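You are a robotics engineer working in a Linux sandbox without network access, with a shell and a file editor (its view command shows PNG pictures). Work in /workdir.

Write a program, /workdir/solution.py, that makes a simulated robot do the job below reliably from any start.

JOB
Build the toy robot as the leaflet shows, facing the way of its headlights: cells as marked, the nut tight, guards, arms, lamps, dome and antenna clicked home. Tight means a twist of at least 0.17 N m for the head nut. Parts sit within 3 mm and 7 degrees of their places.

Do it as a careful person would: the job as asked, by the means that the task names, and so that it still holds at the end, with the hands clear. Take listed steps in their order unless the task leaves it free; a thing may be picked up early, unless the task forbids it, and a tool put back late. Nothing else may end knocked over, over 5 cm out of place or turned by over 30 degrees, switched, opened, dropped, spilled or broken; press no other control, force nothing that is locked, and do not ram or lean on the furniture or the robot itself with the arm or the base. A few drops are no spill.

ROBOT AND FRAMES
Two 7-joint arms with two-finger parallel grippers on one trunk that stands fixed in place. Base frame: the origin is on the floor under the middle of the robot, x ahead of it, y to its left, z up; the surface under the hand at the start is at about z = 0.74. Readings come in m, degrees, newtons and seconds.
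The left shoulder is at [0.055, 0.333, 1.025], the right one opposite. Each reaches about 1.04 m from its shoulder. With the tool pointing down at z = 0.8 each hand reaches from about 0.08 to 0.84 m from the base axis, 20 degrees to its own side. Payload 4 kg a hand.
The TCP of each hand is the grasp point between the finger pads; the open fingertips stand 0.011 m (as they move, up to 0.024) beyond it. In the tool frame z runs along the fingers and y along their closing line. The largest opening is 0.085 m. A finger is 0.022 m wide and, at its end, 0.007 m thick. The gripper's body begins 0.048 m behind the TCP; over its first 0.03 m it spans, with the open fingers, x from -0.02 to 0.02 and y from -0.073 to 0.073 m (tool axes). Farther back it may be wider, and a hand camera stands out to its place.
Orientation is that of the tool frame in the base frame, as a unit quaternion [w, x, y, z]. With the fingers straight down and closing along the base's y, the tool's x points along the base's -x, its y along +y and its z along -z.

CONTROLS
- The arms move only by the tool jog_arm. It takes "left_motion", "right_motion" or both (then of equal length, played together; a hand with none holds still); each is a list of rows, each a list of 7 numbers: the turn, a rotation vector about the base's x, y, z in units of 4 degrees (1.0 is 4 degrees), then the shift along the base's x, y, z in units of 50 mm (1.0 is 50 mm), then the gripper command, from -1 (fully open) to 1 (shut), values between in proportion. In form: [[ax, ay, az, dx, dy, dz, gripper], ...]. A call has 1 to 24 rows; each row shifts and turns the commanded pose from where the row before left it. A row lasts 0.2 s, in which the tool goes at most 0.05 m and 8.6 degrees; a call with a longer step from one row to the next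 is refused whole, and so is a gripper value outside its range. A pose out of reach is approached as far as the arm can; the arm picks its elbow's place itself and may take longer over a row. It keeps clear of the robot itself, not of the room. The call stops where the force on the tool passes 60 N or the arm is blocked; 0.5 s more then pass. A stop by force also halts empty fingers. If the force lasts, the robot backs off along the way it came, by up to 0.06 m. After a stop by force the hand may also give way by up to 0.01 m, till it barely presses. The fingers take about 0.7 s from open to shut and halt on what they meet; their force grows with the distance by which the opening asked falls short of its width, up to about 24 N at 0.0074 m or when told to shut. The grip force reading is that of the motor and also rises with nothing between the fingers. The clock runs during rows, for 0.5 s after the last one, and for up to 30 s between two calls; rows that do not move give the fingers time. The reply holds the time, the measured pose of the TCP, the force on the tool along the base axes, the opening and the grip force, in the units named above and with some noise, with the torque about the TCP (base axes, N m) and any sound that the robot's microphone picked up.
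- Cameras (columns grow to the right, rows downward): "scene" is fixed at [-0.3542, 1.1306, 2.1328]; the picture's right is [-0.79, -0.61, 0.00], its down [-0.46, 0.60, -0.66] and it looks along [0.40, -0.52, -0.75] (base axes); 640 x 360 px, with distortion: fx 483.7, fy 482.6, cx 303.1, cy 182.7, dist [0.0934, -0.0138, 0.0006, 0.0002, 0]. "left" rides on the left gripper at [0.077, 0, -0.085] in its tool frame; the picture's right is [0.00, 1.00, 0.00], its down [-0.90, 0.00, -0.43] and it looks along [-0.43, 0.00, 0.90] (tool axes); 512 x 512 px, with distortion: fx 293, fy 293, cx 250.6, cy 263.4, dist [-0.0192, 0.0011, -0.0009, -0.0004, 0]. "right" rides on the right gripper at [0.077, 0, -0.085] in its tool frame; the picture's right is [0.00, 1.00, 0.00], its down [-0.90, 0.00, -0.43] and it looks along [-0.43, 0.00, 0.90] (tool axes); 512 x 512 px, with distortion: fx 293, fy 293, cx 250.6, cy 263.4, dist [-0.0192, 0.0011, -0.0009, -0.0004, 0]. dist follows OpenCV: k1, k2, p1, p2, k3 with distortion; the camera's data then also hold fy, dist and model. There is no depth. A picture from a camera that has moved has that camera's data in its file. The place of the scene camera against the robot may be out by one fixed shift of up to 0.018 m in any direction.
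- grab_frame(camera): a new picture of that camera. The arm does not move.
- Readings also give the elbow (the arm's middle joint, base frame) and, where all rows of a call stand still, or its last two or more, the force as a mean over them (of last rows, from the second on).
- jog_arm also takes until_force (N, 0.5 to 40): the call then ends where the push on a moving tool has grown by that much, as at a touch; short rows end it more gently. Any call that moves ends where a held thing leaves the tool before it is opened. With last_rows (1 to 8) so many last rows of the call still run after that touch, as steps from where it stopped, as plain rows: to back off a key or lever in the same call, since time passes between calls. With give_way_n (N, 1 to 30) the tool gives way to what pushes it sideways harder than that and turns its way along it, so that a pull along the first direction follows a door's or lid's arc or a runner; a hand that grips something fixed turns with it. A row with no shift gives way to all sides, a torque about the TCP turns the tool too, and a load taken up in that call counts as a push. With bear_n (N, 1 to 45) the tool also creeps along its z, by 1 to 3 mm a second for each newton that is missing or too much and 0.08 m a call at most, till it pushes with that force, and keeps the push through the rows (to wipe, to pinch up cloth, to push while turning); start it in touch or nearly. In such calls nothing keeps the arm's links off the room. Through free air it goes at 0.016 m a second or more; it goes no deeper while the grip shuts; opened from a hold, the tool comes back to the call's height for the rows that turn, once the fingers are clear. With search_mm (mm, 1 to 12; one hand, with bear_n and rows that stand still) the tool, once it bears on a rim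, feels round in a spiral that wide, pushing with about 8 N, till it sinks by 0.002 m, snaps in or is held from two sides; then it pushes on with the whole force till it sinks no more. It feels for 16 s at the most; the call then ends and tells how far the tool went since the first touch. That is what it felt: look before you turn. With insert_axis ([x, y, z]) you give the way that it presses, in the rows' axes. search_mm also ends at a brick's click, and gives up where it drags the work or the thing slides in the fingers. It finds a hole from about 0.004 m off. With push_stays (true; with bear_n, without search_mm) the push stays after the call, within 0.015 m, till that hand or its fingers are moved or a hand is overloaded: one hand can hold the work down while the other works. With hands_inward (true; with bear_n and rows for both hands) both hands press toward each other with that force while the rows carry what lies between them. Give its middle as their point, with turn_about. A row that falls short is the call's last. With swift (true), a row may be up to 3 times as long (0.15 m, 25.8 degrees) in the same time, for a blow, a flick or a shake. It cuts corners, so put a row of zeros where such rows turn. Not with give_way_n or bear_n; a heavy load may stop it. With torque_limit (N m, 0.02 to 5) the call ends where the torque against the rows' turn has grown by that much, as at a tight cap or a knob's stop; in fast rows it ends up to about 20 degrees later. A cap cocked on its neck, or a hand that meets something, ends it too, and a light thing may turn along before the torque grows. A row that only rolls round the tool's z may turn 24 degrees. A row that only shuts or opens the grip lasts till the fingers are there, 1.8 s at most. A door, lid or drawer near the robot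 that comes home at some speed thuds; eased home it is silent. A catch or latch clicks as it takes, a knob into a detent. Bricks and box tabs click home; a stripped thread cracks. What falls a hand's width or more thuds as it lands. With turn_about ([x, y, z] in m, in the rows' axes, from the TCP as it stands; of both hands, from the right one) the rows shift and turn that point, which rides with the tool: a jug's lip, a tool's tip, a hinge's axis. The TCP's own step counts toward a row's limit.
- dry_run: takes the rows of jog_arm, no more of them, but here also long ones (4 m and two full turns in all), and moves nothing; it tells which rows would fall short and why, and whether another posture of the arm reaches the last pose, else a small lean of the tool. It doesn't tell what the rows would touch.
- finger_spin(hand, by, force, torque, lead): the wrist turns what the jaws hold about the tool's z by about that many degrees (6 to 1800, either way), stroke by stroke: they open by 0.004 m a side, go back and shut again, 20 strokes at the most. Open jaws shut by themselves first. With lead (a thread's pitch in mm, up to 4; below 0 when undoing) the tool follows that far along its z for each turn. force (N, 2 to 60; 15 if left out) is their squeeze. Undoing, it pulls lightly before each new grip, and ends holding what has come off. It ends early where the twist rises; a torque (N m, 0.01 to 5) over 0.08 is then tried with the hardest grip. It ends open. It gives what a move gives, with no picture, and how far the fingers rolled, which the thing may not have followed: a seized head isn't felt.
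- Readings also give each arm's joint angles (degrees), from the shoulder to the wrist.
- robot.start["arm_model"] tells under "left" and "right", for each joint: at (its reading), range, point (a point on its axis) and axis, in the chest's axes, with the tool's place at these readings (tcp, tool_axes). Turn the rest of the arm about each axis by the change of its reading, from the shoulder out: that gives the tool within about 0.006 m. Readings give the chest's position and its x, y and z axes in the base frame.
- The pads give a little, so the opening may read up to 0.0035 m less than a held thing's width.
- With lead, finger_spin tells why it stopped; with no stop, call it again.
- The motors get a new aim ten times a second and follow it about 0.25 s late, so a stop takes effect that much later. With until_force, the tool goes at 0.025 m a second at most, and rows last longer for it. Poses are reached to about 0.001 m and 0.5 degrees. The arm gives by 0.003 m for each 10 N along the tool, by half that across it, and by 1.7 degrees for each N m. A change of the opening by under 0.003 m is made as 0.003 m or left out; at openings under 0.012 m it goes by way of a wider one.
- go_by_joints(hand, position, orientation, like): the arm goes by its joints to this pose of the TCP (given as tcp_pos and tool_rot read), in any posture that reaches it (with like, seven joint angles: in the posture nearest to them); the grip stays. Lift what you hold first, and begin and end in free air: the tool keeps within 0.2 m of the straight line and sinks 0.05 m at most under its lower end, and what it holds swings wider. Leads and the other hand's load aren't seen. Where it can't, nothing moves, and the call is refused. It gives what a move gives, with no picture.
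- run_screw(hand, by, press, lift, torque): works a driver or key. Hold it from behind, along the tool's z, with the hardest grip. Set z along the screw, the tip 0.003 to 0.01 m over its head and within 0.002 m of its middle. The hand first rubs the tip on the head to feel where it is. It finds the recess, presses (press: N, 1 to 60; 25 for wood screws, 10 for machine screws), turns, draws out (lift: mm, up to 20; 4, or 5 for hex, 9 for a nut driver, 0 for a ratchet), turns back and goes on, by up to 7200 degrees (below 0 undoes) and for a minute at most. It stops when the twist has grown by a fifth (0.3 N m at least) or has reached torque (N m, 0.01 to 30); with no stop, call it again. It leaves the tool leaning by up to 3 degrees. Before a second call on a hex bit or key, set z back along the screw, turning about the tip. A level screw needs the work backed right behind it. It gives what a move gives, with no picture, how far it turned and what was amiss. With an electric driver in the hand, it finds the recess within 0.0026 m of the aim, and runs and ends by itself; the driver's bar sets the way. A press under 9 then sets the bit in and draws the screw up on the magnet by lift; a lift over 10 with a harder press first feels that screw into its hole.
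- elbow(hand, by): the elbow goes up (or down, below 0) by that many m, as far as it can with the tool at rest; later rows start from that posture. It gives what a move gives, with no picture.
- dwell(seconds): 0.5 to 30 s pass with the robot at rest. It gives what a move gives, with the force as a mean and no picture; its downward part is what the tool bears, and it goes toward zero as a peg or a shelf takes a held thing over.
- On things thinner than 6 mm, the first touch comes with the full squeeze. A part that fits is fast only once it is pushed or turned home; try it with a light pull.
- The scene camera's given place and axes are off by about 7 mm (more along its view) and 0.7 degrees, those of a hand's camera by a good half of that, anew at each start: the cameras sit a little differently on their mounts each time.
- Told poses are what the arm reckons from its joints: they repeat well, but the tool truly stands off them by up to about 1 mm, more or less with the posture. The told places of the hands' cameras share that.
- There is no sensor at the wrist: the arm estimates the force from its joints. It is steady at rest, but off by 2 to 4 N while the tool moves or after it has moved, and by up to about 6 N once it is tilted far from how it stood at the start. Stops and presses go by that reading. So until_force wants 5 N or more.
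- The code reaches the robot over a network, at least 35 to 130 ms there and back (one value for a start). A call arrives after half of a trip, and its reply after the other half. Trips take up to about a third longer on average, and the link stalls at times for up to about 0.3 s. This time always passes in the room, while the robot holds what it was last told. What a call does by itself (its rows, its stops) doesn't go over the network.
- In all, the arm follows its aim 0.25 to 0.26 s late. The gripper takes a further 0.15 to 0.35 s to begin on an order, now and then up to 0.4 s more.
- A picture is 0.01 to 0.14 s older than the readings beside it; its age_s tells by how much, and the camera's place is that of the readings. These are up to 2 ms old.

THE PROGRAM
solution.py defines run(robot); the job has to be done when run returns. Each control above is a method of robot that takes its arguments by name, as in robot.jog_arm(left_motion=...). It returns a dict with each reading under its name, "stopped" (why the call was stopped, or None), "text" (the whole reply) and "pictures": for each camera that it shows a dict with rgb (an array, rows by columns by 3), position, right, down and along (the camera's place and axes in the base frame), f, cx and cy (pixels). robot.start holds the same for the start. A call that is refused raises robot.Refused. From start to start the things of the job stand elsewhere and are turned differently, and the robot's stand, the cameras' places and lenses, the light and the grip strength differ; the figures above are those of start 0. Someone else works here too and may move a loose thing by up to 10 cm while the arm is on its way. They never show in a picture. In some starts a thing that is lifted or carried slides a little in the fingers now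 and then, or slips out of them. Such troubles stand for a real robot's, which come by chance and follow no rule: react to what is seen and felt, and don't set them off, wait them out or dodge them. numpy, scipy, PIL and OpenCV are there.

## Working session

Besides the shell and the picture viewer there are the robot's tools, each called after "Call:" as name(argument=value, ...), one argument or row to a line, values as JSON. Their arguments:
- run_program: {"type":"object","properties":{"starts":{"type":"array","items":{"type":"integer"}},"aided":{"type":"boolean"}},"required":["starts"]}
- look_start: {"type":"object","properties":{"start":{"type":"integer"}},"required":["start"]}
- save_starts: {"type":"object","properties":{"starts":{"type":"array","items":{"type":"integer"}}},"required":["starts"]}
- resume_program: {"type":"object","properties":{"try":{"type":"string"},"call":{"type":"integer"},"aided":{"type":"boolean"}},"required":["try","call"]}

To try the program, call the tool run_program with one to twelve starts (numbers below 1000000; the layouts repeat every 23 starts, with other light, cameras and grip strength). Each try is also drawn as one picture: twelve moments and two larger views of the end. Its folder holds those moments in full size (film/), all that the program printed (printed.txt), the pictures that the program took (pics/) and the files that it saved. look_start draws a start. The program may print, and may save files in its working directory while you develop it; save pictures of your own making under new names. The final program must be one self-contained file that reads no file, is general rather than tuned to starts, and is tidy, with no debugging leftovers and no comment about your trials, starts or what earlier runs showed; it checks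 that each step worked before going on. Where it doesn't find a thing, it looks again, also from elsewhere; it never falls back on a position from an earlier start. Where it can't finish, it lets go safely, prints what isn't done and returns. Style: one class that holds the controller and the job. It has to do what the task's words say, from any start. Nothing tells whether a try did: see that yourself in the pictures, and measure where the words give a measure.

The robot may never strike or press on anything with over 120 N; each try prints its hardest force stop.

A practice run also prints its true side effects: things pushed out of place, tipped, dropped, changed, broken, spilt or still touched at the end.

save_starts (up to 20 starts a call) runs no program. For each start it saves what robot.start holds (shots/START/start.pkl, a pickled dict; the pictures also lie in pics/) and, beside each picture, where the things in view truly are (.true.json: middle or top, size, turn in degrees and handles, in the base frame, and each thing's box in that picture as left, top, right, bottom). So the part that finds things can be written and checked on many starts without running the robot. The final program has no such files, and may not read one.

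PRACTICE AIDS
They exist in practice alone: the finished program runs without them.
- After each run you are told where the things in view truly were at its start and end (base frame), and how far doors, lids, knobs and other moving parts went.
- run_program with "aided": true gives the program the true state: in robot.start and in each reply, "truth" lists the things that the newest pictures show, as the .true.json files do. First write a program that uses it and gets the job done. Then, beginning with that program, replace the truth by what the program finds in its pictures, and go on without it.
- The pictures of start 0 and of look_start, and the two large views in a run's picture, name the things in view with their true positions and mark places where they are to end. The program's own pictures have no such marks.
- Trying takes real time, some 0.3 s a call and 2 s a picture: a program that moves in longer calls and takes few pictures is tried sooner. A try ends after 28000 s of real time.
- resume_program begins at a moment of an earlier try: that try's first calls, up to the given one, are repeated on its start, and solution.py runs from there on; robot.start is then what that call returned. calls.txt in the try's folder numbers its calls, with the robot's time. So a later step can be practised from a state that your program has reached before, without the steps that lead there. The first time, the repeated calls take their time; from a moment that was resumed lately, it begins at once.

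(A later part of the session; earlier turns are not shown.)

```bash
cd /workdir; awk '/== green lamp/{f=1} /== dome/{exit} f' runs/022_start186/log.txt | cut -c1-170 | grep -v " toy \| held "; echo -----; for s in 187 201; do awk '/== right arm/{f=1} /== left claw/{exit} f' runs/022_start$s/log.txt | cut -c1-170 | grep -v " toy \| held " | head -16; echo; done; grep -c "TRAVEL FAILED" runs/022_*/log.txt; grep -h "RETAKE\|UNTANGLE\|REFUSED" runs/022_*/log.txt | cut -c1-150
```

```text
== green lamp  #875 t=1520 cpu=148 mb=298
    DRAG green lamp [ 0.37 -0.2   0.75]
      #880 t=1563 jog_arm {'until_force': 8} row 12 (right hand): touch F=[-0.4 -0.6  2.2] z=778.7 w=0.0 | 
      #881 t=1565 jog_arm {'bear_n': 7}  F=[ 3.  -1.   5.9] z=778.3 w=0.0 | 
  !! SETBACK RuntimeError('no hand can fit the green lamp as it lies') ['fetch']
== green lamp  #882 t=1567 cpu=192 mb=288
    RECOVER green lamp [ 0.36 -0.21  0.75]
    recovered [ 0.37 -0.2   0.75] merit 1.09
  take green lamp right cost 9.9 lean 26/33 open 20 at [ 0.37 -0.2   0.75] up 89->30 tip [ 1.  0. -4.]
    v112 inspect [-0.6 0.7 -0.2 | -1.9 -1.0 -0.4] m=1.16 lead 0.6 1.9 plain 
  taken w=13.9/14.4
  SET DOWN green lamp [0.44 0.05 0.76]
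    v114 inspect [-0.3 -1.5 7.1 | -32.7 91.8 -65.7] m=1.11 lead 1.9 plain 
  take green lamp left cost 3.3 lean 0/90 open 25 at [0.44 0.05 0.76] up 90->0 tip [-3.  0. 12.]
    v115 inspect [-0.4 -0.5 -0.0 | 0.1 0.1 0.3] m=1.16 lead 2.7 3.5 plain 
  taken w=14.9/14.4
  lowered to 1.5 peck [0. 0. 0.] F [-0.7 -1.4  3. ]
      #950 t=1685 jog_arm {'bear_n': 24}  F=[-2.3  1.2 24.1] z=953.1 w=14.9 | heard: snap
  v118 CHECK green lamp home=True fast=True [-0.2 0.6 2.0 | 1.1 -2.5 -0.0] m=1.11 lead 6.3 ev 722
== red lamp  #954 t=1691 cpu=209 mb=300
  take red lamp right cost 4.3 lean 17/72 open 25 at [0.46 0.31 0.76] up 89->0 tip [ 3.  0. 11.]
    v119 inspect False m=-0.44 lead -5.1 4.2 plain 
  !! SETBACK RuntimeError('the red lamp is not where it was') ['fetch', 'take', 'take', 'inspect', 'inspect']
== red lamp  #963 t=1709 cpu=211 mb=279
    RECOVER red lamp [0.45 0.31 0.76]
    recovered [0.49 0.38 0.76] merit 1.08
  take red lamp left cost 8.4 lean 27/63 open 25 at [0.49 0.38 0.76] up 90->0 tip [-0.  0.  6.]
    v122 inspect [0.4 -0.4 -0.2 | 0.3 0.9 -0.2] m=1.17 lead 0.4 2.8 plain 
  taken w=14.9/14.4
  SET DOWN red lamp [0.44 0.05 0.76]
    v124 inspect [-0.3 -0.8 0.0 | -0.2 0.1 -0.0] m=1.16 lead 2.9 plain 
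  take red lamp left cost 2.1 lean 0/0 open 25 at [0.44 0.05 0.75] up 0->0 tip [4. 0. 3.]
    v125 inspect [0.3 0.0 -0.0 | -0.0 0.1 -0.0] m=1.16 lead 3.2 4.5 plain 
  taken w=14.9/14.4
  lowered to 2.3 peck [0. 0. 0.] F [-2.2  2.4  7.6]
      #1029 t=1818 jog_arm {'bear_n': 24}  F=[-5.1  3.6 24. ] z=970.6 w=14.9 | heard: snap
  v128 CHECK red lamp home=True fast=True [0.2 -0.3 -0.2 | -1.0 -0.6 0.0] m=1.09 lead 6.4 ev 442
-----
== right arm  #573 t=1107 cpu=111 mb=289
  take arm right cost 9.4 lean 9/60 open 22 at [ 0.69 -0.4   0.75] up 90->30 tip [30. -2. 11.]
    v73 inspect [-0.3 1.1 0.4 | -2.1 -0.3 -1.0] m=1.04 lead 3.3 3.5 plain 
  taken w=17.5/16.9
  SET DOWN arm [ 0.45 -0.08  0.76]
    v75 inspect [-1.4 1.6 11.2 | 43.4 78.5 -1.1] m=0.99 lead 2.6 plain 
  take arm right cost 10.5 lean 23/66 open 22 at [ 0.45 -0.08  0.76] up 90->18 tip [33. -2. 10.]
    v76 inspect [-0.7 0.1 -0.0 | 0.1 0.3 0.2] m=1.05 lead 2.6 3.6 plain 
  taken w=17.5/16.9
  SET DOWN arm [0.57 0.21 0.78]
    v78 inspect [8.9 -2.7 11.4 | -46.4 76.6 -1.3] m=1.01 lead 3.2 plain 
  take arm left cost 10.0 lean 23/51 open 22 at [0.58 0.21 0.76] up 90->18 tip [33. -2. 10.]
    v79 inspect [-0.8 -1.1 -0.1 | 0.0 0.1 0.4] m=1.05 lead 2.4 3.5 plain 
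  taken w=17.5/16.9
  SET DOWN arm [ 0.44 -0.06  0.76]
    v81 inspect [0.4 -2.0 11.3 | 89.8 2.7 -0.6] m=1.00 lead 3.3 plain 

== right arm  #726 t=1584 cpu=428 mb=284
    DRAG arm [ 0.51 -0.41  0.74]
      #734 t=1634 jog_arm {'bear_n': 7}  F=[-3.   3.7  6.9] z=786.8 w=0.0 | 
  !! SETBACK RuntimeError('no hand can fit the right arm as it lies') ['fetch']
== right arm  #735 t=1636 cpu=472 mb=301
    RECOVER arm [ 0.45 -0.42  0.76]
    recovered [ 0.51 -0.42  0.74] merit 1.10
  take arm right cost 5.0 lean 1/1 open 29 at [ 0.51 -0.42  0.74] up 1->1 tip [63.  0.  4.]
    v89 inspect [-0.8 -0.0 0.3 | -0.2 -0.1 -0.1] m=1.06 lead 2.3 3.8 plain 
  taken w=17.9/17.8
  lowered to 2.4 peck [0. 0. 0.] F [-1.4 -0.4  4.8]
  v93 CHECK right arm home=True fast=False [-0.1 -0.2 1.9 | -0.8 3.2 0.5] m=1.13 lead 3.1 ev 4183
  PRESS
      #794 t=1732 jog_arm {'bear_n': 24}  F=[-2.2  2.1 22.9] z=928.7 w=0.0 | heard: snap
  pressed True left cost 2.5 lean 1
  v95 CHECK right arm home=True fast=True [-0.0 -0.4 0.8 | 0.1 0.7 0.8] m=1.12 lead 13.3 ev 2452

runs/022_start173/log.txt:20
runs/022_start175/log.txt:1
runs/022_start184/log.txt:0
runs/022_start186/log.txt:0
runs/022_start187/log.txt:0
runs/022_start192/log.txt:0
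runs/022_start193/log.txt:1
runs/022_start195/log.txt:0
runs/022_start197/log.txt:0
runs/022_start201/log.txt:0
runs/022_start203/log.txt:0
runs/022_start204/log.txt:0
    UNTANGLE left [  50.4   16.5   62.7   93.6  -14.9   78.9 -165.8] [0.45 0.31 1.06]
```

```bash
cd /workdir/dev; awk '/== right arm/{f=1} /== left claw/{exit} f' ../runs/022_start187/log.txt | cut -c1-170 | grep -v " toy " | sed -n 5,44p; ./py vw.py size=400 187:73,74,75,76,77,78,80,81; python - <<'EOF'
import re,glob,collections,numpy as np
c=collections.Counter()
for f in glob.glob('/workdir/runs/01[3-9]*/log.txt')+glob.glob('/workdir/runs/02*/log.txt'):
    n=0;cur=None
    for l in open(f):
        if l.startswith('==') or 'SETBACK' in l or 'CHECK' in l:
            if n: c[(cur.split()[-1],n,'fail' if 'SETBACK' in l else 'ok')]+=1
            n=0
            if l.startswith('=='): cur=l[3:].split('  #')[0]
        if 'lowered to' in l: n+=1
for k in sorted(c):
    if k[1]>2: print(k,c[k],end='; ')
EOF
```

```text
  SET DOWN arm [ 0.45 -0.08  0.76]
    v74 held [0.2 -0.6 -0.7 | 0.1 -0.1 0.2] m=0.92 n=121
    v75 inspect [-1.4 1.6 11.2 | 43.4 78.5 -1.1] m=0.99 lead 2.6 plain 
  take arm right cost 10.5 lean 23/66 open 22 at [ 0.45 -0.08  0.76] up 90->18 tip [33. -2. 10.]
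    v76 inspect [-0.7 0.1 -0.0 | 0.1 0.3 0.2] m=1.05 lead 2.6 3.6 plain 
  taken w=17.5/16.9
  SET DOWN arm [0.57 0.21 0.78]
    v77 held [-0.0 -0.3 0.3 | 0.4 -0.2 -0.5] m=1.08 n=132
    v78 inspect [8.9 -2.7 11.4 | -46.4 76.6 -1.3] m=1.01 lead 3.2 plain 
  take arm left cost 10.0 lean 23/51 open 22 at [0.58 0.21 0.76] up 90->18 tip [33. -2. 10.]
    v79 inspect [-0.8 -1.1 -0.1 | 0.0 0.1 0.4] m=1.05 lead 2.4 3.5 plain 
  taken w=17.5/16.9
  SET DOWN arm [ 0.44 -0.06  0.76]
    v80 held [0.4 -0.5 -0.0 | -0.1 -0.3 0.1] m=1.06 n=139
    v81 inspect [0.4 -2.0 11.3 | 89.8 2.7 -0.6] m=1.00 lead 3.3 plain 
  take arm right cost 11.8 lean 23/66 open 22 at [ 0.44 -0.06  0.76] up 90->18 tip [30. -1. 10.]
    v82 inspect [-0.0 1.3 0.0 | 0.2 -0.1 0.3] m=0.98 lead 2.4 4.0 plain 
  taken w=17.5/16.9
  SET DOWN arm [0.57 0.21 0.78]
    v83 held [0.0 -0.3 0.8 | 1.1 -0.3 -0.3] m=1.05 n=135
    v84 inspect [7.0 -5.7 0.2 | 0.5 -1.0 3.7] m=1.05 lead 3.4 plain 
  !! SETBACK RuntimeError('no hand can fit the right arm as it lies') ['fetch']
== right arm  #704 t=1409 cpu=181 mb=300
  take arm left cost 5.0 lean 9/9 open 29 at [0.58 0.21 0.75] up 1->0 tip [66.  0.  4.]
    v85 inspect [-0.7 -1.1 -0.3 | -0.3 0.4 0.3] m=1.14 lead 7.1 6.0 plain 
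  taken w=17.9/17.8
    v86 held [0.3 -0.0 0.1 | -0.6 -0.5 0.2] m=1.00 n=184
    v87 held [0.0 0.0 0.1 | -0.1 0.1 -0.0] m=1.04 n=177
    v88 held [0.1 -0.0 -0.2 | 0.3 0.3 -0.0] m=1.04 n=177
  lowered to 11.7 peck [0. 0. 0.] F [-1.9 -2.5  1.5]
    v89 held [-0.1 -0.0 0.2 | -0.1 -0.3 -0.0] m=1.02 n=171
    v90 held [0.0 -0.0 -0.0 | 0.3 0.1 -0.1] m=0.99 n=176
  lowered to 1.6 peck [0. 0. 0.] F [-0.1 -0.3  6.1]
  v91 CHECK right arm home=True fast=False [-0.3 0.2 2.7 | 0.1 3.3 0.3] m=1.06 lead 2.2 ev 4271
  PRESS
      #773 t=1513 jog_arm {'bear_n': 24}  F=[-6.8 -2.5 23.4] z=929.8 w=0.0 | heard: snap
  pressed True right cost 2.5 lean 0
  v93 CHECK right arm home=True fast=True [-0.2 -0.4 1.1 | 1.1 0.6 1.0] m=0.82 lead 5.4 ev 1460
('antenna', 3, 'ok') 1; ('antenna', 4, 'ok') 1; ('antenna', 10, 'fail') 3; ('arm', 4, 'fail') 1; ('backpack', 3, 'ok') 1; ('claw', 4, 'ok') 1; ('lamp', 4, 'ok') 1; ('lamp', 5, 'fail') 1; ('lamp', 10, 'fail') 1; ('panel', 6, 'ok') 1; 
```

View /workdir/view/a.png

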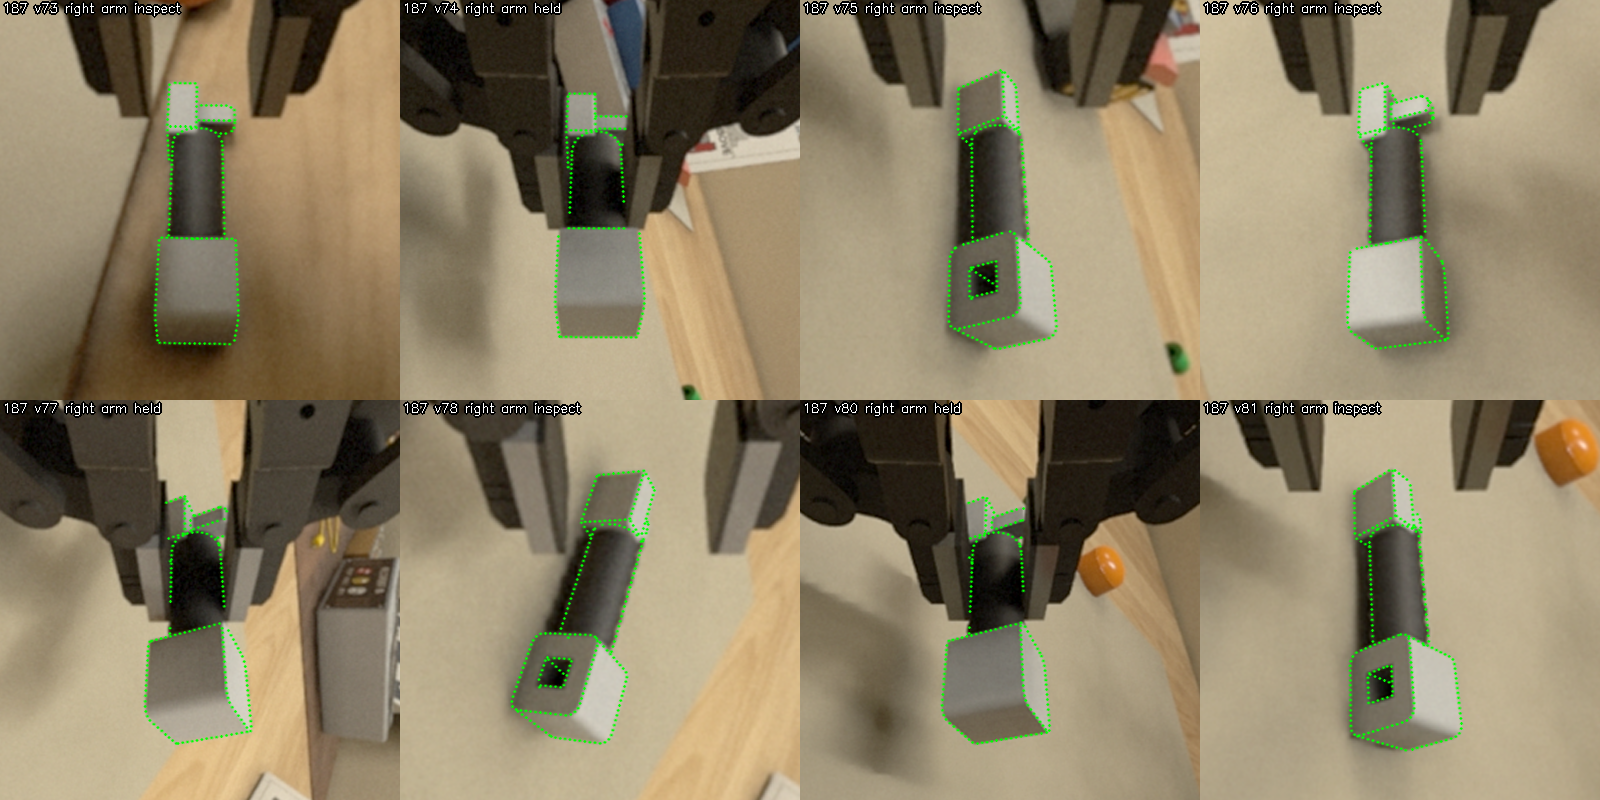

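```bash
cd /workdir; ls; ls src dev | head -120; wc -l src/*
```

```text
dev
log.txt
old
pics
runs
shots
solution.py
src
src_011
start0
view
dev:
P_antenna.pkl
P_arm.pkl
P_backpack.pkl
P_base.pkl
P_cell.pkl
P_claw.pkl
P_cover.pkl
P_dome.pkl
P_green lamp.pkl
P_guard.pkl
P_head.pkl
P_neck ring.pkl
P_nut.pkl
P_panel.pkl
P_torso.pkl
P_waist ring.pkl
S.py
V.py
X.py
__pycache__
ba.py
build.py
c1.py
c2.py
cal1.pkl
cmp.py
colour.tpl
crops.py
d1.py
d2.py
d3.py
dall.sh
dbg.py
det0.pkl
det1.pkl
det10.pkl
det11.pkl
det12.pkl
det13.pkl
det14.pkl
det16.pkl
det18.pkl
det2.pkl
det20.pkl
det21.pkl
det3.pkl
det6.pkl
det7.pkl
det8.pkl
det9.pkl
dims.py
dims0.py
dims1.pkl
dims2.py
dims3.py
e1.py
e10.py
e11.py
e12b.py
e13b.py
e2.py
e3.py
e4.py
e5.py
e6.py
e7.py
e8.py
e9.py
ed.py
full.py
geo.py
gmm.py
h1.py
h10.py
h11.py
h12.py
h13.py
h2.py
h3.py
h3_guard.pkl
h3_held010.pkl
h3_held011.pkl
h3_lamp.pkl
h3a.txt
h3b.txt
h4.py
h5.py
h6.py
h7.py
h8.py
h9.py
ikfit.py
j1.py
lab.pkl
lab.py
lab2.pkl
lab2.py
lab3.pkl
lab3.py
lab4.py
lg.py
lib.py
lint.py
mem.txt
mkdet.py
montage.py
o1.txt
o2.txt
orth2.py
ortho.py
p1.py
p1a.txt
p1b.txt
p2.py
p3.py
p4.py
plotc.py
py
q1.py
   111 src/a_head.py
    98 src/b_kin.py
   123 src/c_mesh.py
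   182 src/d_shapes.py
   106 src/e_render.py
    97 src/f_colour.py
   149 src/g_fit.py
   342 src/h_find.py
   456 src/i_room.py
   743 src/j_job.py
  2407 total
```

```bash
cd /workdir; cat src/a_head.py; cat dev/ed.py; cat dev/build.py
```

```text
"""Builds the toy robot of the leaflet with two arms and their hand cameras."""
import contextlib
import functools
import itertools
from types import SimpleNamespace as Record

import cv2
import numpy as np
from scipy import linalg, ndimage
from scipy.sparse.csgraph import dijkstra
from scipy.spatial.distance import cdist
from scipy.spatial.transform import Rotation

MM = 0.001
UP = np.array([0.0, 0.0, 1.0])
HANDS = ("left", "right")
OTHER = {"left": "right", "right": "left"}
TABLE_TOP, MAT_TOP = 0.740, 0.748


# ---------------------------------------------------------------- rigid poses (4 x 4, metres)

def unit(v):
    v = np.asarray(v, float)
    return v / np.maximum(np.linalg.norm(v, axis=-1, keepdims=True), 1e-12)


def turn(axis, degrees):
    """Pose(s) turned about the coordinate axis 0, 1 or 2."""
    a = np.radians(degrees)
    T = np.tile(np.eye(4), np.shape(a) + (1, 1))
    i, j = (axis + 1) % 3, (axis + 2) % 3
    T[..., i, i] = T[..., j, j] = np.cos(a)
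    T[..., j, i], T[..., i, j] = np.sin(a), -np.sin(a)
    return T


def shift(x, y=None, z=None):
    T = np.eye(4)
    T[:3, 3] = x if y is None else (x, y, z)
    return T


def pose(position, rotation):
    T = shift(position)
    T[:3, :3] = rotation[:3, :3]
    return T


def inverse(T):
    return np.linalg.inv(T)


def moved(T, points):
    return np.asarray(points) @ np.swapaxes(T[..., :3, :3], -1, -2) + (T[:3, 3] if T.ndim == 2 else T[:, None, :3, 3])


def nudged(T, step):
    """T shifted, and turned about its own origin, along the world's axes."""
    return pose(T[:3, 3] + step[:3], Rotation.from_rotvec(step[3:]).as_matrix() @ T[:3, :3])


def offset(A, B):
    """The step for which nudged(B, step) is A."""
    return np.r_[A[:3, 3] - B[:3, 3], Rotation.from_matrix(A[:3, :3] @ B[:3, :3].T).as_rotvec()]


def apart(A, B):
    """Distance and angle in degrees between two poses."""
    step = offset(A, B)
    return np.linalg.norm(step[:3]), np.degrees(np.linalg.norm(step[3:]))


def angle(a, b):
    return np.degrees(np.arccos(np.clip(np.sum(unit(a) * unit(b), axis=-1), -1, 1)))


def aligning(a, b):
    """The least turn that takes direction a to direction b."""
    return pose(np.zeros(3), Rotation.align_vectors([unit(b)], [unit(a)])[0].as_matrix())


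def bearing(direction):
    return np.degrees(np.arctan2(direction[1], direction[0]))


def heading(T):
    return bearing(T[:, 0])


def slope(yaw, descent):
    """The direction towards yaw that goes down by so many degrees."""
    return (turn(2, yaw) @ turn(1, descent))[:3, 0]


def downward(yaw, lean=0.0):
    """The tool pointing down with its camera looking towards yaw; it leans that way too."""
    return turn(2, yaw) @ turn(1, 180.0 - lean)


def eased(rows):
    """Shares of a way for steps of at most one of its rows, shorter at the two ends."""
    count = int(np.ceil(rows + 1e-6))
    return np.r_[0.35, 1:count, count - 0.35, count] / count if count > 1 else np.ones(1)


def between(A, B, stride):
    """Poses on the straight way from A to B."""
    distance, degrees = apart(B, A)
    return [nudged(A, share * offset(B, A)) for share in eased(max(distance / stride, degrees / 8))]

def sub(f,a,b,n=1):
    f='/workdir/'+f; s=open(f).read(); assert s.count(a)>=1,(f,a); open(f,'w').write(s.replace(a,b) if n==0 else s.replace(a,b,n))
def cut(f,a,b,new):
    f='/workdir/'+f; s=open(f).read(); i=s.index(a); j=s.index(b,i) if b else len(s); open(f,'w').write(s[:i]+new+s[j:])
A,Bk,C,D,Er,F,G,H,I,J=['src/'+n+'.py' for n in 'a_head b_kin c_mesh d_shapes e_render f_colour g_fit h_find i_room j_job'.split()]
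DBG='dev/dbg.py'
import glob,sys
def source(upto='z'):
    return ''.join(open(f).read() for f in sorted(glob.glob('/workdir/src/*.py')) if f.split('/')[-1][0]<=upto)
if __name__=='__main__':
    s=source()
    if len(sys.argv)>1: s+='\n\n'+open(sys.argv[1]).read()
    open('/workdir/solution.py','w').write(s)
```

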